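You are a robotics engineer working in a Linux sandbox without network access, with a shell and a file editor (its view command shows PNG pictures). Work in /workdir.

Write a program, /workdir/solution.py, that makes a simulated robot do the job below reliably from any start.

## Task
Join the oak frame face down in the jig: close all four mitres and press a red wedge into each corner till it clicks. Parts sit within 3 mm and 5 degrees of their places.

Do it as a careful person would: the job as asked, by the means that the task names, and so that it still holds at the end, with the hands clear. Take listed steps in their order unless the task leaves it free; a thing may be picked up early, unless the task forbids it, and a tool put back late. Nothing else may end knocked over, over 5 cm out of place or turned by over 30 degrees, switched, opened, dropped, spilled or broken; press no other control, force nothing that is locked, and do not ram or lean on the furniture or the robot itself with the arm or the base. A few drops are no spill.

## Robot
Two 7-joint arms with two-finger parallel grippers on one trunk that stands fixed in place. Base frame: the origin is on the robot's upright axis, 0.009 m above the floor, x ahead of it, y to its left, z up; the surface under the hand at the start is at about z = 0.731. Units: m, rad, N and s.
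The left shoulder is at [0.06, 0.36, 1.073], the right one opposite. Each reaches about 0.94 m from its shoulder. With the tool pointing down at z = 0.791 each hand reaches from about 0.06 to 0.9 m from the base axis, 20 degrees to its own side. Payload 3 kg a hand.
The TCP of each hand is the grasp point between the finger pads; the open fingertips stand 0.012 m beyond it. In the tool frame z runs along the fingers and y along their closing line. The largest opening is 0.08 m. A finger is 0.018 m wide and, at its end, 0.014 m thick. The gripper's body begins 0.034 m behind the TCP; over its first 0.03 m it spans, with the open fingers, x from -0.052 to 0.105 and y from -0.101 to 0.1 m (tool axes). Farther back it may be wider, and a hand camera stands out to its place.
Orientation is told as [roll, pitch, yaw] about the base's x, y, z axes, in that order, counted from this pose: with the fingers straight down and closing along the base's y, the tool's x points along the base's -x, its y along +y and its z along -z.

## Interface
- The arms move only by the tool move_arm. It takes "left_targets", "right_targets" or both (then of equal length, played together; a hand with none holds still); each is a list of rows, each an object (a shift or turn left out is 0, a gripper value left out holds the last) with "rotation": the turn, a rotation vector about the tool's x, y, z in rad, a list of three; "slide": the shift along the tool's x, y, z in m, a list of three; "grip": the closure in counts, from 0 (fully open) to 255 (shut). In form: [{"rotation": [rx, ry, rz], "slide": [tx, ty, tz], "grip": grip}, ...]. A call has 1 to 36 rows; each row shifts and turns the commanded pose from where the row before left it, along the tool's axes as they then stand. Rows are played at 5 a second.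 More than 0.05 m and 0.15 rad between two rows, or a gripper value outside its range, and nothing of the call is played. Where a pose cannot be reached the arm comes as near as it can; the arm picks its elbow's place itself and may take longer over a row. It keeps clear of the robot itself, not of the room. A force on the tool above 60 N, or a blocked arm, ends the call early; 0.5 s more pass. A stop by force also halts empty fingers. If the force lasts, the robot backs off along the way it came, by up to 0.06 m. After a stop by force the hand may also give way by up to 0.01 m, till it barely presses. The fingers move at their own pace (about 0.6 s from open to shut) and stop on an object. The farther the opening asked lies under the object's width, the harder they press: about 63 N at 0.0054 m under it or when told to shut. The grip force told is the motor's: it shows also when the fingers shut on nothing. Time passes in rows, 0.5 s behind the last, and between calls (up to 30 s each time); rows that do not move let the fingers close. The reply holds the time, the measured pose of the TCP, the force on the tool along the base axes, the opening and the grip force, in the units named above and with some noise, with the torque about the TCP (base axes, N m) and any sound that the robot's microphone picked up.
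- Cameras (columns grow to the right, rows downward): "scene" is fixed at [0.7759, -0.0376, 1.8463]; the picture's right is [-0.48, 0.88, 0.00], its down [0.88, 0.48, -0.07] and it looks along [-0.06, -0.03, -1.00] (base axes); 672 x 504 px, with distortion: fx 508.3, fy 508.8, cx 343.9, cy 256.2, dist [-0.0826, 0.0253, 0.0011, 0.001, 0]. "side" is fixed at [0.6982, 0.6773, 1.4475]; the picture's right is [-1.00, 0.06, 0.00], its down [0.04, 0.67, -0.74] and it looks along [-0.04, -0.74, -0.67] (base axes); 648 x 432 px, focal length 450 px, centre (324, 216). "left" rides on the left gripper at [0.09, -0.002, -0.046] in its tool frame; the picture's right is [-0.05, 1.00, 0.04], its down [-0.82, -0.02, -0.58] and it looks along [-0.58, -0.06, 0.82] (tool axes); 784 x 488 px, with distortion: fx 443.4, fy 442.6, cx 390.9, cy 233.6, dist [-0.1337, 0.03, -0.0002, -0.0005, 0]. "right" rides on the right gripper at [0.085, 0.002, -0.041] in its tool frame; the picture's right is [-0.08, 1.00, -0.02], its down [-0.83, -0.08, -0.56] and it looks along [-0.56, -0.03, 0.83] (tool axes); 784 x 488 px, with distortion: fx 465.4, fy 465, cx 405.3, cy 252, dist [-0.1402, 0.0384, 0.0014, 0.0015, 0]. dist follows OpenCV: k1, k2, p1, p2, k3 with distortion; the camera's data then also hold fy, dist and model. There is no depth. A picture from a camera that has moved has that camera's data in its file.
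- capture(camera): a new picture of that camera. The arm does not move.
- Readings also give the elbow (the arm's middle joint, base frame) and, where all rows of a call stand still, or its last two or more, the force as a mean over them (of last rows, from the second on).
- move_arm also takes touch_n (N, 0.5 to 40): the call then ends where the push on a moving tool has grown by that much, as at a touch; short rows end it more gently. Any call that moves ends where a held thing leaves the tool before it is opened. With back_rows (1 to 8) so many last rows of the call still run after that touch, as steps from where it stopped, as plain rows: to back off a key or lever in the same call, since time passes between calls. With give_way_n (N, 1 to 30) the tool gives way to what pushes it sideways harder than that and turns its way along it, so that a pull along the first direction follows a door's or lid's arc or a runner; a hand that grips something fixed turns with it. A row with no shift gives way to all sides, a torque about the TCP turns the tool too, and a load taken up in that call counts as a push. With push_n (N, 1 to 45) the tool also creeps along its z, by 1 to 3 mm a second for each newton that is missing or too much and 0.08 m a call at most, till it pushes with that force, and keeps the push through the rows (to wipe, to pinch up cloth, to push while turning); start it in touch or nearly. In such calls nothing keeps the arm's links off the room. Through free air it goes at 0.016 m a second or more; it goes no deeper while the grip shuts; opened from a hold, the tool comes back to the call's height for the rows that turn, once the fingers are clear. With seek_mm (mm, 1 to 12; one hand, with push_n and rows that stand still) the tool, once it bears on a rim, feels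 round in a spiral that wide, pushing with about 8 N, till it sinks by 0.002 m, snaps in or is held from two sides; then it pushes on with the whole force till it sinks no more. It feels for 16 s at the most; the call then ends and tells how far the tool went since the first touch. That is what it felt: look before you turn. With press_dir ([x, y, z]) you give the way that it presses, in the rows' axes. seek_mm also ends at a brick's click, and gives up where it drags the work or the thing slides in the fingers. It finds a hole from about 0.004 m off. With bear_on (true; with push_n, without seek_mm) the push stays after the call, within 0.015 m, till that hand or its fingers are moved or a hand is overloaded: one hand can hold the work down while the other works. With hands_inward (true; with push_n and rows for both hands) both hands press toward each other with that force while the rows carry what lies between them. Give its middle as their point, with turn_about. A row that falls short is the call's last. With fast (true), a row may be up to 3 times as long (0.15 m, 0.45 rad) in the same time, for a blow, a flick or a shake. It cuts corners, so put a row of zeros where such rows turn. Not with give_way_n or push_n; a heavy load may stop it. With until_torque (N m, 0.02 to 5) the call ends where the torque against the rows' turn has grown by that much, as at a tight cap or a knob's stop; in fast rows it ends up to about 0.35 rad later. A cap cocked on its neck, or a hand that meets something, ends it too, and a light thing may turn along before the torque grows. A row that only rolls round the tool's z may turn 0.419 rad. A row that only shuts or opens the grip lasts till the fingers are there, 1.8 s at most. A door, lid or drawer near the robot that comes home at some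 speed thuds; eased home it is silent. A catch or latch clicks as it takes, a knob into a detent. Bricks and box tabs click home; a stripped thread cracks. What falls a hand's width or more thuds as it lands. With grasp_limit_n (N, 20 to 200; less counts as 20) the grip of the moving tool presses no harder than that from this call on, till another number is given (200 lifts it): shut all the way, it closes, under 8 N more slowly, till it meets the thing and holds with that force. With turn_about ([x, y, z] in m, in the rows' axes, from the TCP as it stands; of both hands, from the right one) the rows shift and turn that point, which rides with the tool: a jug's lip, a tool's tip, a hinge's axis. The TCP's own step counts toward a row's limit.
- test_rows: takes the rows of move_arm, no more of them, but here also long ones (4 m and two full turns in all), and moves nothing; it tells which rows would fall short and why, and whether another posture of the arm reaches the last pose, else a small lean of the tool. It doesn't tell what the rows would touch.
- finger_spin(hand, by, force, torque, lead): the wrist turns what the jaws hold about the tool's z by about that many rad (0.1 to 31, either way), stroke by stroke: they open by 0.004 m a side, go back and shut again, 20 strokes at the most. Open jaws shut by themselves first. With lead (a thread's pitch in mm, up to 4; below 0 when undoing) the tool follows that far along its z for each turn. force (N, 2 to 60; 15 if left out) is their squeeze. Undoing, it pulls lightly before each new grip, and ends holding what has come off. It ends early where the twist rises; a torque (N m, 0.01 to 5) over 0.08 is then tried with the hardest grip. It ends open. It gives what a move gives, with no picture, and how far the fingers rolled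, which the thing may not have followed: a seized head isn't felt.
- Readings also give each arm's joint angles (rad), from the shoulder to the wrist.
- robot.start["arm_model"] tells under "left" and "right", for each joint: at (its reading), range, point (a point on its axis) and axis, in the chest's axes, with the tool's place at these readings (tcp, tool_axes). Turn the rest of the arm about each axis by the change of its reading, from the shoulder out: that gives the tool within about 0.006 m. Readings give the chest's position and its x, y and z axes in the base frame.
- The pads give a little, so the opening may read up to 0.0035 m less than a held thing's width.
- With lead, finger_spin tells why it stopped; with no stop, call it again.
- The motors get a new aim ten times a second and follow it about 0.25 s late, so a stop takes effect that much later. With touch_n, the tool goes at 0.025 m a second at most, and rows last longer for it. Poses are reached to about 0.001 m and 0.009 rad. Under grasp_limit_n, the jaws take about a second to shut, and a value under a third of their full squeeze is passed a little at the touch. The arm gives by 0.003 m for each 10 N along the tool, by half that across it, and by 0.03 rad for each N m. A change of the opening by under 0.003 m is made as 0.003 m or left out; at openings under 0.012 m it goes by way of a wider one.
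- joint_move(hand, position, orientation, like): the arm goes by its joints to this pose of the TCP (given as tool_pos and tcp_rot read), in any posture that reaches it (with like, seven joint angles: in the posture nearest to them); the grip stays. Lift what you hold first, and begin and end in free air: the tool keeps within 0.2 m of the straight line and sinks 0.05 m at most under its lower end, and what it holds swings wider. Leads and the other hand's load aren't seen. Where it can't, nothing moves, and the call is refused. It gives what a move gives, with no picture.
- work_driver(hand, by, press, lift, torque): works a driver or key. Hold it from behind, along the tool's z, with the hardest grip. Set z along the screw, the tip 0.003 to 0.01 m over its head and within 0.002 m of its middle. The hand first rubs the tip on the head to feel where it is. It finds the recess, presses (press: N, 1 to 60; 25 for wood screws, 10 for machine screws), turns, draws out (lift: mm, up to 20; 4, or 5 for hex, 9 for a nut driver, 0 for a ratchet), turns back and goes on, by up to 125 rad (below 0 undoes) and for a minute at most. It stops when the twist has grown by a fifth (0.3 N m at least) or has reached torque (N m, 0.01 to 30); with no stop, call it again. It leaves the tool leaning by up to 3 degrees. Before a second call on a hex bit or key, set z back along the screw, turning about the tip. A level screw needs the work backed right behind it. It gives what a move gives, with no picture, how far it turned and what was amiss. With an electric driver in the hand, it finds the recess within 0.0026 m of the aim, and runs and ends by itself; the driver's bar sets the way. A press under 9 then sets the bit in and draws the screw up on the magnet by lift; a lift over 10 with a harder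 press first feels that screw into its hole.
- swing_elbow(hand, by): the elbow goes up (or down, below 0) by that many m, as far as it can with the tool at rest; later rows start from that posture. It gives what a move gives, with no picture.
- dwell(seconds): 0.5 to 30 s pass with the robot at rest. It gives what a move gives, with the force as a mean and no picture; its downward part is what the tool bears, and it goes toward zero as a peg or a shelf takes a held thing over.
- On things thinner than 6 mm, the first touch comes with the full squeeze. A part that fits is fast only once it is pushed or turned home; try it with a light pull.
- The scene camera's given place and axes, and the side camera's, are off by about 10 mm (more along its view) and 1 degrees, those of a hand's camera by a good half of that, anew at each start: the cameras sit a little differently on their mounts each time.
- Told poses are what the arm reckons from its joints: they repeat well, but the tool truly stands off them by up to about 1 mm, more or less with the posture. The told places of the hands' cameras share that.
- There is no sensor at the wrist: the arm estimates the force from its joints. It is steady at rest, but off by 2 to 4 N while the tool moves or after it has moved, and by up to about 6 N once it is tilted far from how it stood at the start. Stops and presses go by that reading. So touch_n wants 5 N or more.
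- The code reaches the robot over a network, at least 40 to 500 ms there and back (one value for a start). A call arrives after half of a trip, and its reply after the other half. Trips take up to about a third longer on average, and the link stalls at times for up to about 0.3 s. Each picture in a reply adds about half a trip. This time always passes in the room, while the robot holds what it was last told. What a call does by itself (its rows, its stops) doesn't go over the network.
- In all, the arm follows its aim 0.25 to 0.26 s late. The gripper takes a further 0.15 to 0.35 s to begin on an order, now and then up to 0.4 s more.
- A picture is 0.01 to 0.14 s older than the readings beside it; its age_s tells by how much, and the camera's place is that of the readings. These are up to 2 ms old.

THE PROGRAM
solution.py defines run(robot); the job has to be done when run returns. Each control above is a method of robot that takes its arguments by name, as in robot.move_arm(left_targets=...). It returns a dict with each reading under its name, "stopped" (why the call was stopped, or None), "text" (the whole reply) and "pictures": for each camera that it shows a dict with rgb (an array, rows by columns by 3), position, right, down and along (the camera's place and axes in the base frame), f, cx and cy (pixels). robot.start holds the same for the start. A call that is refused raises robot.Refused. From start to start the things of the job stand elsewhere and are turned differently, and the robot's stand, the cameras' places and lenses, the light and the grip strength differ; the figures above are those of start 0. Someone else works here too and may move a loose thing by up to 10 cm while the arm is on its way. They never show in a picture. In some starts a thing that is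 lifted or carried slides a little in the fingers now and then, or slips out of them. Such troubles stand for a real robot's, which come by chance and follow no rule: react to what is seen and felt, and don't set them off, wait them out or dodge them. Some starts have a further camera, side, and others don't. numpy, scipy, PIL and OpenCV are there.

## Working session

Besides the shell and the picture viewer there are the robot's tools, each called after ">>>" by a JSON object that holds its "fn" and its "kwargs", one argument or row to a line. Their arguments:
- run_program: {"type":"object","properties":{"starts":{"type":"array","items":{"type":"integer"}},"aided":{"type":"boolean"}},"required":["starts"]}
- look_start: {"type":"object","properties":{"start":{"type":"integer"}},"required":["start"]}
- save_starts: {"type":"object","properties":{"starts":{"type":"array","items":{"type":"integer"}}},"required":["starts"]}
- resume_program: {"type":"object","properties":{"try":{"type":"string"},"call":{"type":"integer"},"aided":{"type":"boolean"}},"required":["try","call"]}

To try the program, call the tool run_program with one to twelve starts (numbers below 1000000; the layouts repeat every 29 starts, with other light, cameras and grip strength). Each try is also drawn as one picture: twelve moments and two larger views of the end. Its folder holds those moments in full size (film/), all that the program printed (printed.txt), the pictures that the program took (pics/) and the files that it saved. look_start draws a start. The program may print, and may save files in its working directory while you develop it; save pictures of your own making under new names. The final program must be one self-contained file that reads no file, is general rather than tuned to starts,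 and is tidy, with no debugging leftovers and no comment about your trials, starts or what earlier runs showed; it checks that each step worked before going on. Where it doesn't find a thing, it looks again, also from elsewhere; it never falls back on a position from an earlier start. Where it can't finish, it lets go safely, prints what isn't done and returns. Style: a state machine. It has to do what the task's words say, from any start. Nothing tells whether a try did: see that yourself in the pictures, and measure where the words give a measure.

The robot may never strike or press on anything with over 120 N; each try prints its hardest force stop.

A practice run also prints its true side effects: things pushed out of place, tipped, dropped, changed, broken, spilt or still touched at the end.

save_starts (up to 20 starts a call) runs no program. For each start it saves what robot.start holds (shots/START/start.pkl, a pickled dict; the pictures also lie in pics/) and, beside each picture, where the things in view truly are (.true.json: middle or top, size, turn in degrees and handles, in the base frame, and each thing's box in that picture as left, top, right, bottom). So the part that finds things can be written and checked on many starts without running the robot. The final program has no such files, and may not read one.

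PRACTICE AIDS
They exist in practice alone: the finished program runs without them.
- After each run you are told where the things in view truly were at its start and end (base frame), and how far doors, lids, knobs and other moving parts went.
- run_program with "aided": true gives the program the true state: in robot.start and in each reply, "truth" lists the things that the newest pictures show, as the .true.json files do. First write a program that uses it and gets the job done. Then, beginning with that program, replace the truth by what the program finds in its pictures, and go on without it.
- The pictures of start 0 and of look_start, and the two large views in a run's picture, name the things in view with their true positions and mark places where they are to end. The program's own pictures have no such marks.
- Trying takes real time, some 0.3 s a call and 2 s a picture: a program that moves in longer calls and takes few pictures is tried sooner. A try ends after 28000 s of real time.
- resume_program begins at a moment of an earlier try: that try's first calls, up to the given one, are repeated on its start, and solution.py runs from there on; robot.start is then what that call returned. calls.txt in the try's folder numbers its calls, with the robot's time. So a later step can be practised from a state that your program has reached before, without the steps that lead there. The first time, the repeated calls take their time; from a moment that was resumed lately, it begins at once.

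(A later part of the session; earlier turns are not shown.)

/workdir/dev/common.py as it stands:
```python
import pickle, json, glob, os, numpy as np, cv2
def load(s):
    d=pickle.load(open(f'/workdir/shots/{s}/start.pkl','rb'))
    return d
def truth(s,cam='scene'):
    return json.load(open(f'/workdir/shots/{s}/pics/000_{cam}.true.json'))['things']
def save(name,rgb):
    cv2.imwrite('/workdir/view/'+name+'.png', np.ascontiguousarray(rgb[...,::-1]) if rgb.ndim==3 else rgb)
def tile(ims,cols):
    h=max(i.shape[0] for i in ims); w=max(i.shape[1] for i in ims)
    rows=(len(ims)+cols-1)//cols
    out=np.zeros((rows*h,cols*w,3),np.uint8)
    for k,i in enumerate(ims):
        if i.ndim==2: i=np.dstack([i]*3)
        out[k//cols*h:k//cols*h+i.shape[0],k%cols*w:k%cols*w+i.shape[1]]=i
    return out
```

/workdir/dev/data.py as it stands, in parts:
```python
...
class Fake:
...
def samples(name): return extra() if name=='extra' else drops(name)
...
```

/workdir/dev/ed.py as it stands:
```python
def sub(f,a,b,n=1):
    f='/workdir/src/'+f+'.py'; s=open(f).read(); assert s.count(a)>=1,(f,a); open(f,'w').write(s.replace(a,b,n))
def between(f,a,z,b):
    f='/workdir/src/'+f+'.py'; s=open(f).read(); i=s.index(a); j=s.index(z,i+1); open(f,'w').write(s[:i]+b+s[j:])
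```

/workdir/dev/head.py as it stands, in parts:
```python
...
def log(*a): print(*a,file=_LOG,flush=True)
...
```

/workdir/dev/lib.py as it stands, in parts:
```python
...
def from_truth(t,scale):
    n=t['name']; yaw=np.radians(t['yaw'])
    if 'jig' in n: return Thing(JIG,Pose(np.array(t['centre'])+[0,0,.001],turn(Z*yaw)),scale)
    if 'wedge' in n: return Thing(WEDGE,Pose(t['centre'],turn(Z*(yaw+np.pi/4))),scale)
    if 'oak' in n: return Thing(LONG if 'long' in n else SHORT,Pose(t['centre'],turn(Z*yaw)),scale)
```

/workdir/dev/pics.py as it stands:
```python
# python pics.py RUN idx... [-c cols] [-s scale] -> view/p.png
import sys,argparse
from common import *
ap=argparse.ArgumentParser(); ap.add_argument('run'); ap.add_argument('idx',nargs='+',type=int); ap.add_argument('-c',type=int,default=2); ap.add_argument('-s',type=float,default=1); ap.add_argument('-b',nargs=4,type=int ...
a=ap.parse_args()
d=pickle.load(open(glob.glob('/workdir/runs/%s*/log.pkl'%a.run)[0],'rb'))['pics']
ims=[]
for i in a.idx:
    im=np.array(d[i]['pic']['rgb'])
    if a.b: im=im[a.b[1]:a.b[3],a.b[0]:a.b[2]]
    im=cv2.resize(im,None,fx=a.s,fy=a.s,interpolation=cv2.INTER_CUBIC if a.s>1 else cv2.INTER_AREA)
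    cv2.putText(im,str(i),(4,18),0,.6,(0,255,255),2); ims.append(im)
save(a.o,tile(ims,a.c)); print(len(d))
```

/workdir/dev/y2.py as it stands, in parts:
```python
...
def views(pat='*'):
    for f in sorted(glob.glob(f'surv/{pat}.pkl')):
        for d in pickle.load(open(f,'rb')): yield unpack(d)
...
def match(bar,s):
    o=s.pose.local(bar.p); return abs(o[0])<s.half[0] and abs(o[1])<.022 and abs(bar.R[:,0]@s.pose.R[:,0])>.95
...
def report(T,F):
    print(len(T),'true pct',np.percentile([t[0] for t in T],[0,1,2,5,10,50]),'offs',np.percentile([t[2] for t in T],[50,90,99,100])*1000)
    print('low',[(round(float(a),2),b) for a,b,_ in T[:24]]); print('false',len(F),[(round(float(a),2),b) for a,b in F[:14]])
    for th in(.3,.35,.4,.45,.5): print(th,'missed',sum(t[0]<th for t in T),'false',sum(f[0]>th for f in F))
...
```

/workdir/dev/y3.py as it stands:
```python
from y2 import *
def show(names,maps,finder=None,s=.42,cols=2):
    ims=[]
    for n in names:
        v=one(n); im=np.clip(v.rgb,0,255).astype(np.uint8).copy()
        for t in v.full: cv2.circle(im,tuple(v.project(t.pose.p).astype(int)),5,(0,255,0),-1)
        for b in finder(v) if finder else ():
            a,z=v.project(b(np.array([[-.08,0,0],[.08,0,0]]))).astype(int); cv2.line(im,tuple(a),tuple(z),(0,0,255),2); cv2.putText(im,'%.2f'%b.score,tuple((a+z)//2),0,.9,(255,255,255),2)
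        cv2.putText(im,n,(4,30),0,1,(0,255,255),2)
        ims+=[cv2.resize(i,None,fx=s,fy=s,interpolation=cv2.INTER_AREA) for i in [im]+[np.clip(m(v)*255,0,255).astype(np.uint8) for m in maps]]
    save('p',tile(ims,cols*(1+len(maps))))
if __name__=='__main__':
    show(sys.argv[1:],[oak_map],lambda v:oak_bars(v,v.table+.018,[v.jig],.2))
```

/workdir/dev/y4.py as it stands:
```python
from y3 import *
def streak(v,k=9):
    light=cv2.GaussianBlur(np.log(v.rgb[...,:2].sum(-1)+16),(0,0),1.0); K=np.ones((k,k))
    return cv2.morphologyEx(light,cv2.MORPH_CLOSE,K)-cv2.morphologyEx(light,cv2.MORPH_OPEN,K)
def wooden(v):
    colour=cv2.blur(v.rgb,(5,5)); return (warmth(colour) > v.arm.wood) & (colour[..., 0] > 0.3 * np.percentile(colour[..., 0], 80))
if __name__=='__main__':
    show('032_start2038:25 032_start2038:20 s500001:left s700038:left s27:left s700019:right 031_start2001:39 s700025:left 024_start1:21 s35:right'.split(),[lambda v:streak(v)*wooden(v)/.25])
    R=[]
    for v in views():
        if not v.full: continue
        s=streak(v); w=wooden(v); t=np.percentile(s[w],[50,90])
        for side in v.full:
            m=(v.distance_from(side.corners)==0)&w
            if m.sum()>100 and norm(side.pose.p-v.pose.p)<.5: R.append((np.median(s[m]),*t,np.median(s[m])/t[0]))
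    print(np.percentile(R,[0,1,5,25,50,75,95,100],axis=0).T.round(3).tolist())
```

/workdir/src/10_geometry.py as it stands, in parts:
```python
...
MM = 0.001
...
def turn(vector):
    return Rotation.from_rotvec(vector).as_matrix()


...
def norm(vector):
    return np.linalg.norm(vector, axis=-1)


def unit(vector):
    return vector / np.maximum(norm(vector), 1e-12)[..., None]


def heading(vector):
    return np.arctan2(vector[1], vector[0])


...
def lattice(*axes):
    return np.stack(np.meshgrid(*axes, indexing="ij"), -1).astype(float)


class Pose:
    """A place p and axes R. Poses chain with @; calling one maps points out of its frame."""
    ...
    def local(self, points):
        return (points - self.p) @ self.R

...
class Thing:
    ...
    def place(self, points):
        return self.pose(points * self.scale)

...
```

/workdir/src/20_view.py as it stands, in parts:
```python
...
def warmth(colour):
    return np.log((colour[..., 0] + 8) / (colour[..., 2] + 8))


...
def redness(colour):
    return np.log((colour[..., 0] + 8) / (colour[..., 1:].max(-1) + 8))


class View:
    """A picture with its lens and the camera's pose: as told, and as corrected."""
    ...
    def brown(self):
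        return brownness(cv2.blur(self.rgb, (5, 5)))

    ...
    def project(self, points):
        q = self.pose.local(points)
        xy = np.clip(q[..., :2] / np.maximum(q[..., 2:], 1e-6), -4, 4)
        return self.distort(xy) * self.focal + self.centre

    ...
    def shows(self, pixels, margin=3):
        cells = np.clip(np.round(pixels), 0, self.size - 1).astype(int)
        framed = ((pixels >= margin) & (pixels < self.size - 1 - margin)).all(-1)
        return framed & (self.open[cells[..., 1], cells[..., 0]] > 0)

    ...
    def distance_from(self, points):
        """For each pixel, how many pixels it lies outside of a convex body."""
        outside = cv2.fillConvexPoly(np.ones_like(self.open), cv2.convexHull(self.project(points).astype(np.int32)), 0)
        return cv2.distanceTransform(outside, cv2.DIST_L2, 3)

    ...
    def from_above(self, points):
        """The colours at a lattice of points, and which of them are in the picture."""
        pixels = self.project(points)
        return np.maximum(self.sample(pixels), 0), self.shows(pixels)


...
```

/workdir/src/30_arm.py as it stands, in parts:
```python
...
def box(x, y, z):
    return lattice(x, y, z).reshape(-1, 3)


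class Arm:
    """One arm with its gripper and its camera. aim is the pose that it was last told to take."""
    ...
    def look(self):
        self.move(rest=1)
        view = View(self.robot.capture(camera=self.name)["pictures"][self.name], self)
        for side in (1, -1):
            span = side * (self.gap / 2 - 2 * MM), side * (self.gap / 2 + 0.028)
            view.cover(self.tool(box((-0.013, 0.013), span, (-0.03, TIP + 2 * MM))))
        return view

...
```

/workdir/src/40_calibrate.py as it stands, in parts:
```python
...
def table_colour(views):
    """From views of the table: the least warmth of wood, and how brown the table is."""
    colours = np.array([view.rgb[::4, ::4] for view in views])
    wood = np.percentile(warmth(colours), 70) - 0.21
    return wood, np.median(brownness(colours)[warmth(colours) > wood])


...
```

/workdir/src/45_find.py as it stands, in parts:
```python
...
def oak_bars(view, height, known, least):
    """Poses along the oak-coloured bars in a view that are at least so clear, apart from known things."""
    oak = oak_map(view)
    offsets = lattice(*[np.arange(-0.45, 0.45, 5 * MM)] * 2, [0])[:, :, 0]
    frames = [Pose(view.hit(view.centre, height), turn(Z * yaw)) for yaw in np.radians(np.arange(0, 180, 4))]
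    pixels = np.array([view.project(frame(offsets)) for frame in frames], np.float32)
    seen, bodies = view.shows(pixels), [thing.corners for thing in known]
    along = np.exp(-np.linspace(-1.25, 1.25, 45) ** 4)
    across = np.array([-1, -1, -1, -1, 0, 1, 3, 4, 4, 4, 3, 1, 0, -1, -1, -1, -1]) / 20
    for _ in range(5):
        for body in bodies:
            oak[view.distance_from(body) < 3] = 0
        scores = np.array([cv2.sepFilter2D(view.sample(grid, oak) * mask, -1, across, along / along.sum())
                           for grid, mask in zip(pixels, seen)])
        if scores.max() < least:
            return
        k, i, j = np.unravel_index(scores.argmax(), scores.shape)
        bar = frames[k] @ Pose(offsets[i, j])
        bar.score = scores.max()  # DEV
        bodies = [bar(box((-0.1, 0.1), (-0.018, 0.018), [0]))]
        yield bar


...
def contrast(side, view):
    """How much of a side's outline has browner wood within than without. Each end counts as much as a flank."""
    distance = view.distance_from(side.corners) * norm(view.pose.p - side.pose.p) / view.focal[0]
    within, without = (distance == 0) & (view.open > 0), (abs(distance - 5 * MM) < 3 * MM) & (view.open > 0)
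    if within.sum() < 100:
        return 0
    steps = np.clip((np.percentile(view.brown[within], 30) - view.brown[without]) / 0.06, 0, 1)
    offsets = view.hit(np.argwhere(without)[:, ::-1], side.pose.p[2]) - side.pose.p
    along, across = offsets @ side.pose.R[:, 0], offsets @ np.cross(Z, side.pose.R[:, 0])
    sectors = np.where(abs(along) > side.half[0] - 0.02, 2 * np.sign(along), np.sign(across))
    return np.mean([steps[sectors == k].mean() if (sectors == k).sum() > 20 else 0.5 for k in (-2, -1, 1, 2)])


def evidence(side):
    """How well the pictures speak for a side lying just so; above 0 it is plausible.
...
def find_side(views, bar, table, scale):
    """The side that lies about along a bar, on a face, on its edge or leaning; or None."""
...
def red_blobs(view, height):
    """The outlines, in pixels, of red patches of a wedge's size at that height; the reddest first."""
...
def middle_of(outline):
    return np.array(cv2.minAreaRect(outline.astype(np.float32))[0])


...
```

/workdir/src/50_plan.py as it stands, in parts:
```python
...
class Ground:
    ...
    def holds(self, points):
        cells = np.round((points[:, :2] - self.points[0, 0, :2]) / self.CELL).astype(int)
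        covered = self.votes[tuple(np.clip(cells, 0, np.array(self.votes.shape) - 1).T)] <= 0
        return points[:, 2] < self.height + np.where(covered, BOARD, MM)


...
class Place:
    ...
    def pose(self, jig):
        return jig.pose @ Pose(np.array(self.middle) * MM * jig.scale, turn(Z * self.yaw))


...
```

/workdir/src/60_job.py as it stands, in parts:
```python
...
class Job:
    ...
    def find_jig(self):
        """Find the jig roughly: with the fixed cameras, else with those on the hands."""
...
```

View /workdir/view/p.png

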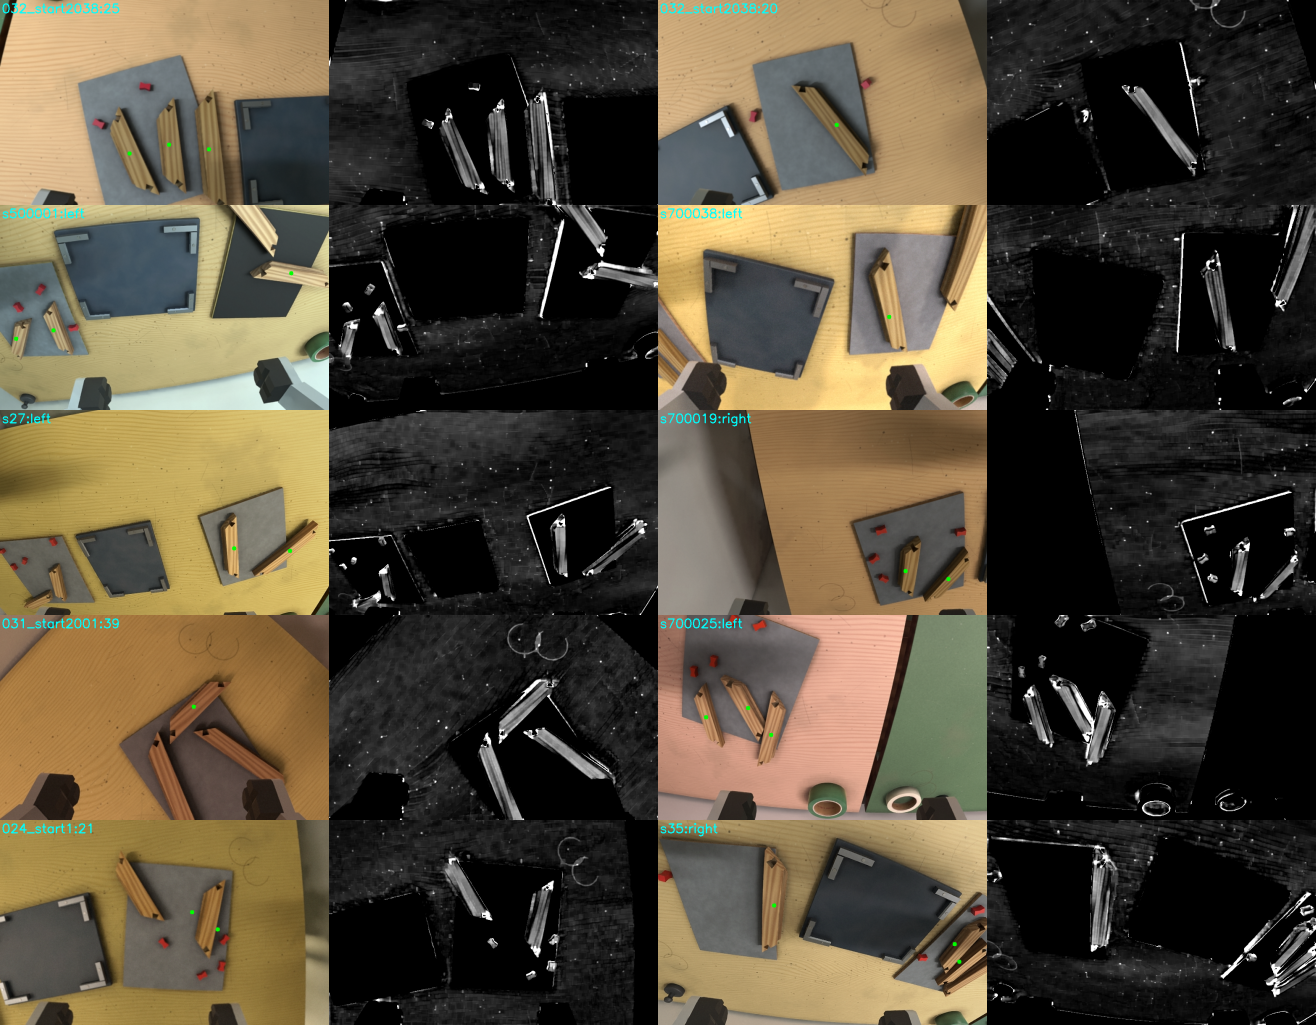

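```bash
cd /workdir/dev && rm -f surv/02[4679]_start*.pkl && cat > y5.py <<'EOF'
from y4 import *
import y2
def make(k,a,b,c):
  def oak_map(view):
    colour, excess = cv2.blur(view.rgb, (5, 5)), view.brown - view.arm.brown
    wooden = (warmth(colour) > view.arm.wood) & (colour[..., 0] > 0.3 * np.percentile(colour[..., 0], 80))
    x, y = np.indices(excess.shape) / len(excess)
    terms, sparse, hue = np.stack([x ** 0, x, y, x * x, x * y, y * y], -1), np.s_[::6, ::6], np.zeros(6)
    for _ in range(6):
        weights = wooden[sparse] / (1 + ((excess[sparse] - terms[sparse] @ hue) / 0.04) ** 2)
        weighted = (terms[sparse] * weights[..., None]).reshape(-1, 6)
        hue = np.linalg.solve(weighted.T @ weighted + np.eye(6), weighted.T @ (weights * excess[sparse]).ravel())
    return np.tanh(np.maximum(excess - terms @ hue, 0) / a+np.maximum(streak(view,k)-b,0)/c).astype(np.float32) * wooden * view.open
  return oak_map
def ev():
    T,F=[],[]
    for v in views():
        v.full=[s for s in v.full if norm(s.pose.p-v.pose.p)<.5]
        if not v.full: continue
        bars=list(oak_bars(v,v.table+.018,[v.jig],.25))
        for s in v.full:
            m=[b for b in bars if match(b,s)]; T.append((m[0].score if m else 0,v.name,abs(s.pose.local(m[0].p)[0]) if m else 0))
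        F+=[(b.score,v.name) for b in bars if not any(match(b,s) for s in v.sides) and norm(b.p-v.pose.p)<.55 and all(abs(s.pose.local(b.p))[0]>.12 or abs(s.pose.local(b.p))[1]>.04 for s in v.sides)]
    return sorted(T),sorted(F,reverse=True)
for p in sys.argv[1:]:
    lib.oak_map=make(*eval(p)); print('----',p); report(*ev())
EOF
sed -i 's/T\[:24\]/T[:10]/; s/F\[:14\]/F[:8]/' y2.py
export OMP_NUM_THREADS=1 OPENBLAS_NUM_THREADS=1; (python y5.py 9,.15,.05,1e9 11,.2,.05,.08 > /tmp/a.txt &  python y5.py 11,.2,.06,.06 11,.3,.055,.06 > /tmp/b.txt; wait); cat /tmp/a.txt /tmp/b.txt
```

```text
---- 9,.15,.05,1e9
392 true pct [0.   0.34 0.37 0.56 0.66 0.82] offs [ 4.02 15.71 29.68 47.45]
low [(0.0, '032_start2038:25'), (0.0, '032_start2038:25'), (0.0, 's700026:right'), (0.28, 's700038:left'), (0.34, '032_start2038:25'), (0.35, 's27:left'), (0.35, 's700056:left'), (0.36, '031_start2001:39'), (0.37, '032_start2038:20'), (0.38, 's500001:left')]
false 83 [(0.59, 's500000:right'), (0.55, 's700018:right'), (0.51, 's700059:left'), (0.5, 's700017:right'), (0.49, '025_start605:21'), (0.48, 's700040:left'), (0.48, 's700030:left'), (0.47, 's500000:left')]
0.3 missed 4 false 44
0.35 missed 5 false 22
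0.4 missed 10 false 17
0.45 missed 11 false 9
0.5 missed 14 false 3
---- 11,.2,.05,.08
392 true pct [0.   0.56 0.65 0.71 0.76 0.85] offs [ 4.61 16.34 32.75 47.45]
low [(0.0, 's700026:right'), (0.39, 's700056:left'), (0.52, 's23:left'), (0.53, '025_start603:21'), (0.56, '032_start2038:25'), (0.59, 's700025:left'), (0.62, '032_start2038:25'), (0.64, 's700038:left'), (0.65, '032_start2038:25'), (0.67, '031_start2001:21')]
false 122 [(0.61, 's35:right'), (0.57, 's29:right'), (0.56, 's5:right'), (0.54, 's500002:right'), (0.51, 's700053:right'), (0.51, 's700018:right'), (0.51, 's500000:right'), (0.48, '025_start593:22')]
0.3 missed 1 false 71
0.35 missed 1 false 43
0.4 missed 2 false 25
0.45 missed 2 false 15
0.5 missed 2 false 7
---- 11,.2,.06,.06
392 true pct [0.   0.57 0.66 0.72 0.77 0.85] offs [ 4.58 16.34 34.55 47.45]
low [(0.0, 's700026:right'), (0.39, 's700056:left'), (0.52, 's23:left'), (0.53, '025_start603:21'), (0.57, '032_start2038:25'), (0.6, 's700025:left'), (0.64, '032_start2038:25'), (0.65, 's700038:left'), (0.67, '032_start2038:25'), (0.68, '031_start2001:21')]
false 106 [(0.61, 's35:right'), (0.58, 's29:right'), (0.56, 's5:right'), (0.55, 's500002:right'), (0.52, 's700053:right'), (0.5, 's500000:right'), (0.5, 's700018:right'), (0.48, '025_start593:22')]
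0.3 missed 1 false 68
0.35 missed 1 false 43
0.4 missed 2 false 27
0.45 missed 2 false 16
0.5 missed 2 false 7
---- 11,.3,.055,.06
392 true pct [0.   0.57 0.65 0.7  0.75 0.83] offs [ 4.59 16.47 34.55 47.45]
low [(0.0, 's700026:right'), (0.39, 's700056:left'), (0.52, 's23:left'), (0.57, 's700025:left'), (0.57, '032_start2038:25'), (0.64, '032_start2038:25'), (0.64, 's700038:left'), (0.65, 's700055:left'), (0.65, 's700042:left'), (0.66, '031_start2001:21')]
false 100 [(0.61, 's35:right'), (0.58, 's29:right'), (0.54, 's5:right'), (0.54, 's500002:right'), (0.51, 's700053:right'), (0.47, 's999990:left'), (0.47, '025_start593:22'), (0.47, 's61:left')]
0.3 missed 1 false 59
0.35 missed 1 false 34
0.4 missed 2 false 20
0.45 missed 2 false 12
0.5 missed 2 false 5
```

```bash
cd /workdir/dev && cat > e42.py <<'EOF'
from ed import *
between('45_find','def oak_map(view):','def in_oak','''def streaks(view):
    """For each pixel, how much light and dark alternate round it. A plain edge does not count."""
    light, patch = cv2.GaussianBlur(np.log(view.rgb[..., :2].sum(-1) + 16), (0, 0), 1), np.ones((11, 11))
    return cv2.morphologyEx(light, cv2.MORPH_CLOSE, patch) - cv2.morphologyEx(light, cv2.MORPH_OPEN, patch)


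def oak_map(view):
    """How much each pixel looks like oak, from 0 to 1: wood that is browner or more streaked than the table.
    The table's hue is fitted across the picture."""
    colour, excess = cv2.blur(view.rgb, (5, 5)), view.brown - view.arm.brown
    wooden = (warmth(colour) > view.arm.wood) & (colour[..., 0] > 0.3 * np.percentile(colour[..., 0], 80))
    x, y = np.indices(excess.shape) / len(excess)
    terms, sparse, hue = np.stack([x ** 0, x, y, x * x, x * y, y * y], -1), np.s_[::6, ::6], np.zeros(6)
    for _ in range(6):
        weights = wooden[sparse] / (1 + ((excess[sparse] - terms[sparse] @ hue) / 0.04) ** 2)
        weighted = (terms[sparse] * weights[..., None]).reshape(-1, 6)
        hue = np.linalg.solve(weighted.T @ weighted + np.eye(6), weighted.T @ (weights * excess[sparse]).ravel())
    signs = np.maximum(excess - terms @ hue, 0) / 0.25 + np.maximum(streaks(view) - 0.055, 0) / 0.06
    return np.tanh(signs).astype(np.float32) * wooden * view.open


''')
EOF
python e42.py; cat g6.py; cat d2.py | head -40; ls -la *.pkl; ls -t g*.py d*.py | head -12
```

```text
# dump all candidates with features
from data import *
import sys
from multiprocessing import Pool
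def feats(s,vs,table):
    E=Edges(s,vs,4); near=E.nearness(np.zeros(len(E.slopes)),.9).max(1)
    return dict(name=s.shape.name,p=s.pose.p,R=s.pose.R,sup=s.support,n=s.sighted,ev=evidence(s),idx=E.index.astype(np.int16),near=near.astype(np.float32),oak=is_oak(replace(s,support=1)),c=[contrast(s,v) for v in vs],shown=np.mean([v.shows(v.project(s.edges)) for v in vs]),foot=s.foot-table)
def cands(vs,bar,sc):
    table=vs[0].arm.table
    models = [Thing(shape, Pose(R=turn(X * roll)), sc) for shape in (LONG, SHORT) for roll in (0, np.pi / 2)]
    G=[]; S=[]; yaws=np.radians(np.add.outer((0,180),np.arange(-16,17,2)).ravel())
    site=Pose([*bar.p[:2],table+np.clip(bar.p[2]-.014-table,0,.025)],turn(Z*heading(bar.R[:,0])))
    for v in vs:
        for g in outlines(models,v,site,(.045,.018),yaws,MM):
            if all(g.shape is not o.shape or g.pose.differs(o.pose, 8 * MM, 0.06) for o in G):
                G.append(g)
                trials = [fit(g.at(g.pose @ Pose(R=turn(Y * flip) @ turn(X * roll))), vs, spread(3, 8, 5, 2)) for flip in (0, np.pi) for roll in (0, 0.4, -0.4)]
                trials = [fit(t, vs, spread(2, 5, 4, 1.5)) for t in trials if t.support>.27]+trials
                trials += [fit(s.at(s.pose.moved(0, np.cross(s.pose.R @ nearest_axis(s.pose.R[2]), Z))), vs, spread(1, 2, 0.01, 0.5), search=False) for s in trials if s.support>.36]
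                S+=trials
    K=[]
    for s in sorted(S,key=lambda s:-s.support):
        if s.support>.25 and all(s.shape is not o.shape or s.pose.differs(o.pose,1.5*MM,.03) for o in K): K.append(s)
    return [feats(s,vs,table) for s in K]
def one(k):
    t,sc,V=D[k]; T=[u for v in V for u in v.truth if 'oak' in u['name']]+[t]; out=[]
    for b in oak_bars(V[0],V[0].arm.table+.018,[]):
        on=lambda u:(abs(np.r_[b.local(np.array(u['centre']))[:2]*1000,(np.degrees(heading(b.R[:,0]))-u['yaw']+90)%180-90])<(60,22,20)).all()
        if on(t): out+=[dict(k=k,t=t,T=T,bar=b.score,views=1,c=cands(V[:1],b,sc)),dict(k=k,t=t,T=T,bar=b.score,views=2,c=cands(V[1:],b,sc))]
        elif not any(map(on,T)) and k%2==0: out+=[dict(k=k,t=None,T=T,bar=b.score,views=1,c=cands(V[:1],b,sc))]
    return out
if __name__=='__main__':
    cv2.setNumThreads(1); D=samples(sys.argv[1])
    with Pool(2) as P: pickle.dump(sum(P.map(one,range(len(D)),1),[]),open('g6_%s.pkl'%sys.argv[1],'wb'))
from data import *
import sys
from multiprocessing import Pool
def rep(S,t):
    if not S: return 'none **'.ljust(40)
    f=min(S,key=lambda f:norm(f.pose.p-t['centre'])); e=(f.pose.p-t['centre'])*1000
    tilt=np.degrees(np.arccos(np.clip(f.pose.R[2,2],-1,1))); dy=(np.degrees(heading(f.pose.R[:,0]))-t['yaw']+180)%360-180
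    return ('%s %5.1f %5.1f y%6.1f t%4.0f s%.2f e%3d %s'%(f.shape.name[0]==t['name'][0] and ' ' or 'X',norm(e[:2]),e[2],dy,tilt,f.support,evidence(f),'' if norm(e)<4 and abs(tilt-t['tilt'])<5 and abs(dy)<3 else '**')).ljust(40)
def false(S,V): return [(round(float(f.support),2),round(evidence(f))) for f in S if np.mean([v.shows(v.project(f.edges)) for v in f.views])>.8 and all(norm((f.pose.p-u['centre'])[:2])>.02 for v in V for u in v.truth if 'oak' in u['name'])]
def one(k):
    t,sc,V=D[k]
    t0=time.time(); A=find_sides(V[:1],V[0].arm.table,.006,sc); t1=time.time()
    near=[a for a in A if norm(a.pose.p-t['centre'])<.04]
    B=find_sides(V[1:],V[0].arm.table,np.clip(near[0].pose.p[2]-.014-V[0].arm.table,0,.025) if near else .006,sc)
    return ' '.join(map(str,('%2d %3d |'%(k,t['tilt']),rep(A,t),'|',rep(B,t),'%.0f %.0f'%(t1-t0,time.time()-t1),false(A,V),false(B,V))))
if __name__=='__main__':
    D=drops(sys.argv[1]); cv2.setNumThreads(1)
    with Pool(2) as P:
        for l in P.imap(one,[int(a) for a in sys.argv[2:]] or range(len(D))): print(l,flush=True)
-rw-r--r-- 1 agent agent      2622 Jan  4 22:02 browns.pkl
-rw-r--r-- 1 agent agent     18441 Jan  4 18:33 c13.pkl
-rw-r--r-- 1 agent agent       378 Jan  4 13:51 cal0.pkl
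-rw-r--r-- 1 agent agent      5697 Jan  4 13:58 cal1.pkl
-rw-r--r-- 1 agent agent   3736400 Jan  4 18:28 calib.pkl
-rw-r--r-- 1 agent agent  42913421 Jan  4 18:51 d7.pkl
-rw-r--r-- 1 agent agent 107131450 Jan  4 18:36 drops.pkl
-rw-r--r-- 1 agent agent      5377 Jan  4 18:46 drops_true.pkl
-rw-r--r-- 1 agent agent   7251465 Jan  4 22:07 g6_drops.pkl
-rw-r--r-- 1 agent agent    811033 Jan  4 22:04 g6_extra.pkl
-rw-r--r-- 1 agent agent  14073498 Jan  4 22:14 g6_normal.pkl
-rw-r--r-- 1 agent agent      5135 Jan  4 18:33 mounts.pkl
-rw-r--r-- 1 agent agent 222311840 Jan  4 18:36 normal.pkl
g9.py
g17.py
g16.py
g15.py
g14.py
g13.py
g12.py
g11.py
g10.py
g1.py
data.py
g7.py
```

```bash
cd /workdir/dev && cat g9.py; echo ------; cat g17.py | head -20
```

```text
from data import *
import sys
for name in sys.argv[1:]:
  out=[]; F=[]
  for k,(t,sc,V) in enumerate(samples(name)):
    v=V[0]; t0=time.time(); B=list(oak_bars(v,v.arm.table+.018,[])); T=[u for w in V for u in w.truth if 'oak' in u['name']]
    def off(b,u): return np.r_[b.local(np.array(u['centre']))[:2]*1000,(np.degrees(heading(b.R[:,0]))-u['yaw']+90)%180-90]
    hit=[b for b in B if (abs(off(b,t))<(50,20,12)).all()]
    F+=[b.score for b in B if not any((abs(off(b,u))<(80,20,15)).all() for u in T)]
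    out.append(np.r_[off(hit[0],t),hit[0].score] if hit else [np.nan]*4)
    if not hit or (abs(out[-1][:3])>(25,8,5)).any() or hit[0].score<.4: print(k,t['tilt'],out[-1],v.project(np.array(t['centre'])).round())
  print(name,len(out),'false',len(F),np.percentile(F,[25,50,75,100]),'%.2fs'%(time.time()-t0))
------
from data import *
import lib
from multiprocessing import Pool
def one(s):
    d=load(s); t=[u for u in truth(s) if 'jig' in u['name']][0]; out=[]
    for c in('scene','side'):
        if c in d['pictures']:
            L=[]; lib.log=lambda *a:L.append(a[1][-4:])
            t0=time.time(); j=find_jig([View(d['pictures'][c])],.74,1.5*MM)
            out.append(c[:2]+L[0]+(' %d,%.0f'%(norm((j.pose.p-t['centre'])[:2])*1000,(np.degrees(heading(j.pose.R[:,0]))-t['yaw']+90)%180-90) if j else ' NONE'))
    return '%s:'%s+' '.join(out)
cv2.setNumThreads(1)
with Pool(2) as P: print(' | '.join(P.map(one,sorted(os.listdir('../shots'),key=int))))
for run in sorted(glob.glob('../runs/025*')):
    L=open(run+'/log.txt').read(); i=L.index('== fit_jig'); import re
    k=int(re.search(r'-> pic (\d+)',L[i:]).group(1)); V=runviews(run[8:])[k:k+2]; t=[u for u in V[0].truth if 'jig' in u['name']][0]
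    M=[]; lib.log=lambda *a:M.append(a[1][-4:]); j=find_jig(V,V[0].arm.table,MM); print(M,j and (err(j,from_truth(t,1),np.pi),round(j.scale-t['size'][0]/.26,3),round(j.support,2)))
```

```bash
cd /workdir/dev && grep -c streaks ../src/45_find.py && cat > y6.py <<'EOF'
# whole side-finding chain on stored samples; "flat" recolours the true side to the table's hue
from data import *
import sys
from multiprocessing import Pool
def chain(V,sc,t):
    table=V[0].arm.table
    on=lambda b:(abs(np.r_[b.local(np.array(t['centre']))[:2]*1000,(np.degrees(heading(b.R[:,0]))-t['yaw']+90)%180-90])<(60,22,20)).all()
    B=[b for b in oak_bars(V[0],table+.018,[],.4) if on(b)]
    if not B: return None,0
    s=find_side(V[:1],B[0],table,sc); return find_side(V[1:],s.pose if s else B[0],table,sc),B[0].score
def rep(f,t):
    if not f: return False,'none'
    e=(f.pose.p-t['centre'])*1000; tilt=np.degrees(np.arccos(np.clip(f.pose.R[2,2],-1,1))); dy=(np.degrees(heading(f.pose.R[:,0]))-t['yaw']+180)%360-180
    ok=f.shape.name[0]==t['name'][0] and norm(e)<5 and abs(tilt-t['tilt'])<6 and (abs(dy)<3 or t['tilt']>170)
    return ok,'%s %.1f %.1f y%.1f t%.0f s%.2f e%d'%(f.shape.name[0],norm(e[:2]),e[2],dy,tilt,f.support,evidence(f))
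def recolour(v,f):
    w=copy.copy(v); w.__dict__.pop('brown',None); d=v.distance_from(f.corners); m=cv2.GaussianBlur((d<1).astype(np.float32),(0,0),1)
    wood=(warmth(v.rgb)>v.arm.wood); L=np.log(v.rgb+8)
    if (wood&(d<1)).sum()<50: return w
    g=np.median(L[wood&(d>20)],0)-np.median(L[wood&(d<1)],0); g-=g.mean()
    w.rgb=(np.exp(L+m[...,None]*g)-8).clip(0,255).astype(np.float32); return w
def one(k):
    t,sc,V=D[k]; f,b=chain(V,sc,t); ok,r=rep(f,t); out=[k,t['tilt'],ok,r,b,evidence(f) if f else 0]
    if ok:
        g,b=chain([recolour(v,f) for v in V],sc,t); out+=[*rep(g,t),b,evidence(g) if g else 0]
    return out
if __name__=='__main__':
    cv2.setNumThreads(1)
    for name in sys.argv[1:]:
        D=samples(name)
        with Pool(2) as P: R=P.map(one,range(0,len(D),2 if name=='normal' else 1),1)
        G=[r for r in R if r[2]]
        print(name,len(R),'ok',len(G),'flat ok',sum(r[6] for r in G),'ev',np.percentile([r[5] for r in G],[0,10,50]),'flat ev',np.percentile([r[9] for r in G if r[6]],[0,10,50]),'flat bar',np.percentile([r[8] for r in G],[0,10,50]))
        for r in R:
            if not r[2] or not r[6]: print('  ',[round(float(x),2) if isinstance(x,(float,np.floating)) else x for x in r])
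EOF
export OMP_NUM_THREADS=1 OPENBLAS_NUM_THREADS=1; time python y6.py drops extra normal
```

```text
2
drops 31 ok 31 flat ok 27 ev [ 46.81  72.59 115.48] flat ev [ 2.28 12.33 59.06] flat bar [0.5  0.58 0.7 ]
   [3, 90, np.True_, 's 0.6 -0.9 y-0.0 t90 s0.65 e143', 0.7, 143.85, False, 'none', 0.51, 0]
   [23, 180, np.True_, 'l 0.7 0.5 y-0.0 t180 s0.61 e72', 0.91, 72.59, False, 'none', 0.76, 0]
   [24, 180, np.True_, 'l 1.9 3.2 y-0.3 t180 s0.58 e46', 0.89, 46.81, False, 'none', 0.74, 0]
   [27, 178, np.True_, 's 0.4 1.1 y-0.5 t177 s0.66 e83', 0.83, 83.94, False, 'none', 0.7, 0]Traceback (most recent call last):
  File "/workdir/dev/y6.py", line 33, in <module>
    print(name,len(R),'ok',len(G),'flat ok',sum(r[6] for r in G),'ev',np.percentile([r[5] for r in G],[0,10,50]),'flat ev',np.percentile([r[9] for r in G if r[6]],[0,10,50]),'flat bar',np.percentile([r[8] for r in G],[0,10,50]))
                                                                                                                           ~~~~~~~~~~~~~^^^^^^^^^^^^^^^^^^^^^^^^^^^^^^^^^^^^^
    return _quantile_unchecked(
        a, q, axis, out, overwrite_input, method, keepdims, weights)
    return _ureduce(a,
                    func=_quantile_ureduce_func,
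    ...<5 lines>...
                    overwrite_input=overwrite_input,
                    method=method)
    r = func(a, **kwargs)
    result = _quantile(arr,
                       quantiles=q,
    ...<2 lines>...
                       out=out,
                       weights=wgt)
    slices_having_nans = np.isnan(arr[-1, ...])
                                  ~~~^^^^^^^^^
IndexError: index -1 is out of bounds for axis 0 with size 0

real	7m4.043s
user	13m12.478s
sys	0m2.700s
```

```bash
cd /workdir/dev && cat > e43.py <<'EOF'
from ed import *
sub('45_find','def oak_map(view):','@lru_cache(8)\ndef oak_map(view):')
sub('45_find','''"""How much of a side's outline has browner wood within than without. Each end counts as much as a flank."""''','''"""How much of a side's outline is more like oak within than without. Each end counts as much as a flank."""''')
sub('45_find','''    steps = np.clip((np.percentile(view.brown[within], 30) - view.brown[without]) / 0.06, 0, 1)
''','''    steps = np.max([np.percentile(sign[within], 30) - sign[without]
                    for sign in (view.brown / 0.06, oak_map(view) / 0.4)], 0).clip(0, 1)
''')
sub('45_find','Poses along the oak-coloured bars','Poses along the oak-like bars')
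EOF
python e43.py; sed -i "s/^        print(name,len(R)/        if any(r[6] for r in G): print(name,len(R)/" y6.py
export OMP_NUM_THREADS=1 OPENBLAS_NUM_THREADS=1; time python y6.py extra drops
```

```text
extra 5 ok 5 flat ok 3 ev [ 8.16 22.33 44.9 ] flat ev [ 2.12  4.67 14.86] flat bar [0.5  0.57 0.7 ]
   [2, 180, np.True_, 'l 1.3 -2.0 y0.4 t180 s0.42 e8', 0.89, 8.16, False, 'none', 0.7, 0]
   [4, 180, np.True_, 's 0.6 0.3 y-0.9 t177 s0.59 e58', 0.66, 58.72, np.False_, 's 1.7 -1.7 y-1.0 t171 s0.63 e11', 0.5, 11.7]
drops 31 ok 31 flat ok 30 ev [ 46.84  72.59 122.73] flat ev [-11.93  33.22  87.25] flat bar [0.5  0.58 0.7 ]
   [3, 90, np.True_, 's 0.6 -0.9 y-0.0 t90 s0.65 e143', 0.7, 143.85, False, 'none', 0.51, 0]
real	7m21.889s
user	13m47.723s
sys	0m1.646s
```

```bash
cd /workdir/dev && python - <<'EOF'
from ed import *
sub('45_find','    oak = oak_map(view)\n','    oak = oak_map(view).copy()\n')
EOF
cat > y7.py <<'EOF'
# colour margins over all saved starts: wedges, wood threshold, jig
from data import *
import lib
W=[];O=[];J=[];B=[];FB=[]
for s in sorted(os.listdir('/workdir/shots'),key=int):
    st=load(s); r=Fake(st); T={}
    for c in st['pictures']:
        for t in truth(s,c): T[(t['name'],tuple(t['centre']))]=t
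    T=list(T.values()); j=[t for t in T if 'jig' in t['name']][0]; sc=j['size'][0]/.26; table=j['foot_top_z'][0]
    sides=[from_truth(t,sc) for t in T if 'oak' in t['name']]; jig=from_truth(j,sc)
    for h in('left','right'):
        a=Arm(r,h); a.move=lambda **k:0; r.capture=lambda camera:st; v=a.look(); wood,_=table_colour([v])
        blobs=[middle_of(b) for b in red_blobs(v,table+.015)]; red=cv2.GaussianBlur(redness(v.rgb),(0,0),.7)
        C=[np.array(t['centre']) for t in T if 'wedge' in t['name']]
        FB+=[(s,h,b.round()) for b in blobs if all(norm(v.project(c)-b)>30 for c in C)]
        for c in C:
            u=v.project(c); ray=c+unit(v.pose.p-c)*np.linspace(.005,.08,30)[:,None]
            if norm(c-v.pose.p)<.5 and v.shows(u+np.array([[25,25],[-25,25],[25,-25],[-25,-25]])).all() and not any(o.holds(ray).any() for o in sides+[jig]):
                x,y=u.astype(int); W.append((float(np.sort(red[y-20:y+20,x-20:x+20].ravel())[-25]),any(norm(b-u)<25 for b in blobs),s,h))
        for t in sides:
            col,seen=v.from_above(t.place(lattice(np.linspace(-.5,.5,15),(-.2,0),[1])[:,:,0]*t.shape.half))
            if seen.all() and norm(t.pose.p-v.pose.p)<.45: O.append((float(np.median(warmth(col))-wood),s,h))
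        for t in T:
            if 'board' in t['name']:
                col,seen=v.from_above(Pose(t['centre'],turn(Z*np.radians(t['yaw'])))(lattice(*[np.linspace(-.4,.4,15)]*2,[.5])[:,:,0]*t['size']))
                if seen.mean()>.7: B.append((float(np.percentile(warmth(col)[seen],40)-wood),s,h))
    if int(s)//1000==700:
        L=[]; lib.log=lambda *a:L.append(a[1][-4:]); f=find_jig([View(st['pictures']['scene'])],.74,1.5*MM)
        J.append((float(L[0]),round(float(norm((f.pose.p-j['centre'])[:2])*1000)) if f else None,s))
R=lambda L:[tuple(round(x,2) if isinstance(x,float) else x for x in l) for l in L]
print('wedges',len(W),'missed',R([w for w in W if not w[1]]),'lowest',R(sorted(W)[:6])); print('false blobs',len(FB),FB[:8])
print('oak margin',len(O),R(sorted(O)[:8])); print('board margin',len(B),R(sorted(B)[-8:])); print('jig',R(sorted(J,key=lambda j:j[0])[:6]),max(j[1] or 999 for j in J))
EOF
export OMP_NUM_THREADS=1 OPENBLAS_NUM_THREADS=1; time python y7.py
```

```text
wedges 362 missed [] lowest [(0.84, True, '700008', 'right'), (0.86, True, '1000', 'right'), (0.86, True, '700053', 'left'), (0.87, True, '700037', 'left'), (0.87, True, '1000', 'right'), (0.87, True, '1003', 'right')]
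false blobs 28 [('1', 'right', array([508., 368.])), ('2', 'right', array([494., 329.])), ('6', 'left', array([406., 309.])), ('16', 'left', array([634.,  48.])), ('19', 'left', array([600.,  51.])), ('19', 'left', array([699.,  28.])), ('19', 'left', array([767., 392.])), ('23', 'right', array([739., 281.]))]
oak margin 169 [(-0.12, '18', 'left'), (-0.05, '37', 'right'), (0.05, '18', 'left'), (0.16, '700038', 'left'), (0.18, '700038', 'left'), (0.18, '700043', 'left'), (0.2, '700055', 'left'), (0.21, '700041', 'left')]
board margin 204 [(-0.05, '66', 'left'), (-0.02, '700021', 'left'), (0.01, '700022', 'left'), (0.06, '61', 'left'), (0.15, '3', 'left'), (0.21, '32', 'left'), (0.28, '700005', 'left'), (0.41, '700034', 'left')]
jig [(0.55, 14, '700036'), (0.61, 12, '700045'), (0.64, 7, '700011'), (0.71, 13, '700006'), (0.71, 18, '700037'), (0.75, 2, '700005')] 55
real	2m24.572s
user	2m13.954s
sys	0m4.289s
```

```bash
cd /workdir/dev && cat > y8.py <<'EOF'
from data import *
import sys
ims=[]
for n in sys.argv[1:]:
    s,h=n.split(':'); v=View(load(s)['pictures'][h]); wood,_=table_colour([v]); im=v.rgb.astype(np.uint8).copy(); cv2.putText(im,n,(4,30),0,1,(0,255,255),2)
    ims+=[cv2.resize(i,None,fx=.4,fy=.4,interpolation=cv2.INTER_AREA) for i in(im,np.clip(128+(warmth(cv2.blur(v.rgb,(5,5)))-wood)*600,0,255).astype(np.uint8))]
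save('p',tile(ims,4))
EOF
python y8.py 18:left 37:right 700034:left 700005:left 32:left 61:left 700022:left 700021:left 700036:scene 700045:scene
```

```text
(no output)
```

View /workdir/view/p.png

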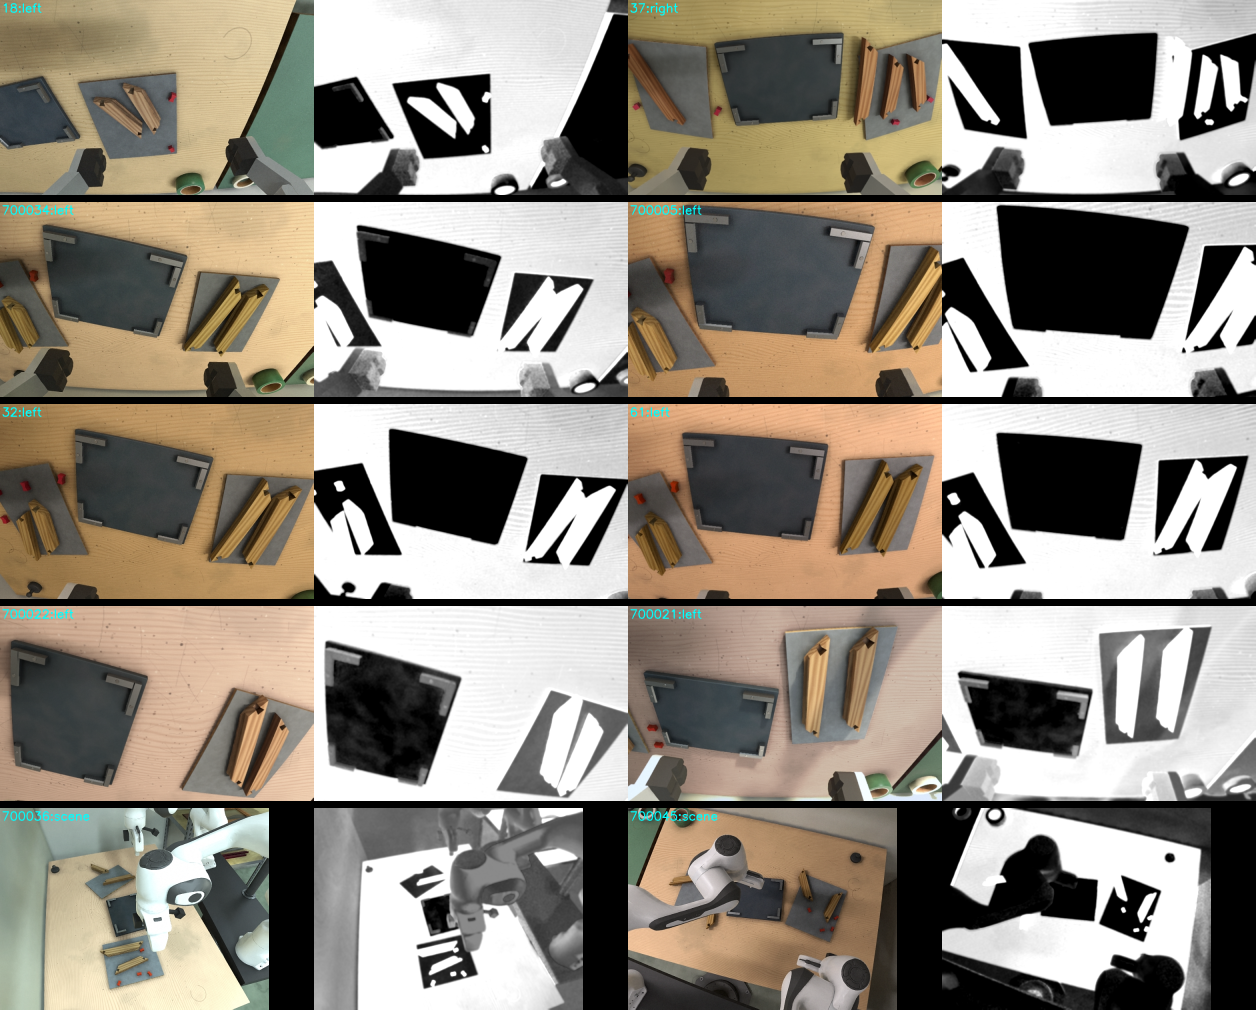

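```bash
cd /workdir/dev && cat > y9.py <<'EOF'
from data import *
R=[]
for s in sorted(os.listdir('/workdir/shots'),key=int):
    st=load(s); r=Fake(st); T={}
    for c in st['pictures']:
        for t in truth(s,c): T[(t['name'],tuple(t['centre']))]=t
    T=list(T.values()); j=[t for t in T if 'jig' in t['name']][0]; table=j['foot_top_z'][0]
    hull=lambda t,k=1:Pose(t['centre'],turn(Z*np.radians(t['yaw'])))(box(*[(-.5*k,.5*k)]*2,(-.5,.5))*t['size'])
    for h in('left','right'):
        a=Arm(r,h); a.move=lambda **k:0; r.capture=lambda camera:st; v=a.look(); w=warmth(cv2.blur(v.rgb,(5,5))); t70=np.percentile(w,70)
        parts=np.all([v.distance_from(hull(t))>8 for t in T if 'board' not in t['name'] and 'jig' not in t['name']],0)&(v.open>0)
        bo=[t for t in T if 'board' in t['name']]
        if len(bo)<2: continue
        bm=np.any([v.distance_from(hull(t,.85))==0 for t in bo],0)&parts; jm=(v.distance_from(hull(j,.7))==0)&parts
        tm=np.all([v.distance_from(hull(t))>12 for t in T],0)&(v.open>0)&(v.distance_from(box((.5,.9),(-.45,.45),[table]))==0)
        if bm.sum()>3000 and jm.sum()>2000: R.append((t70,t70-np.percentile(w[bm],75),t70-np.median(w[jm]),t70-np.percentile(w[tm],3),t70-np.percentile(w,2),int(s)))
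R=np.array(R); R=R[R[:,1].argsort()]; print(len(R)); print(R[:10]); print(np.percentile(R[:,:5],[0,5,25,50,75,95,100],axis=0).T)
print('board/jig',np.percentile(R[:,1]/R[:,2],[0,5,50,95,100]),'tablelow/jig',np.percentile(R[:,3]/R[:,2],[0,5,50,90,95,100]), np.polyfit(R[:,0],R[:,1],1),np.std(R[:,1]-np.polyval(np.polyfit(R[:,0],R[:,1],1),R[:,0])))
EOF
python y9.py; python pics.py 032_start2038 1 2 3 4 5 6 7 8 9 10 11 12 13 14 15 16 17 -c 6 -s 0.27
```

```text
171
[[     0.24      0.24      0.41      0.06      0.43 700021.  ]
 [     0.28      0.25      0.39      0.04      0.37     66.  ]
 [     0.5       0.25      0.56      0.1       0.58 700027.  ]
 [     0.32      0.26      0.4       0.04      0.43 700022.  ]
 [     0.28      0.28      0.42      0.03      0.45 700008.  ]
 [     0.34      0.28      0.48      0.03      0.5      22.  ]
 [     0.26      0.29      0.4       0.02      0.44 700008.  ]
 [     0.34      0.29      0.45      0.03      0.5  700027.  ]
 [     0.28      0.29      0.38      0.05      0.4  700033.  ]
 [     0.41      0.3       0.47      0.06      0.47     25.  ]]
[[0.14 0.28 0.38 0.44 0.55 0.65 0.84]
 [0.24 0.3  0.37 0.44 0.52 0.62 0.68]
 [0.38 0.43 0.51 0.58 0.67 0.77 0.86]
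 [0.02 0.03 0.04 0.06 0.08 0.13 0.58]
 [0.37 0.45 0.53 0.6  0.67 0.79 0.87]]
board/jig [0.45 0.64 0.75 0.83 0.85] tablelow/jig [0.04 0.05 0.1  0.17 0.19 0.93] [0.64 0.15] 0.06043790904073537
252
```

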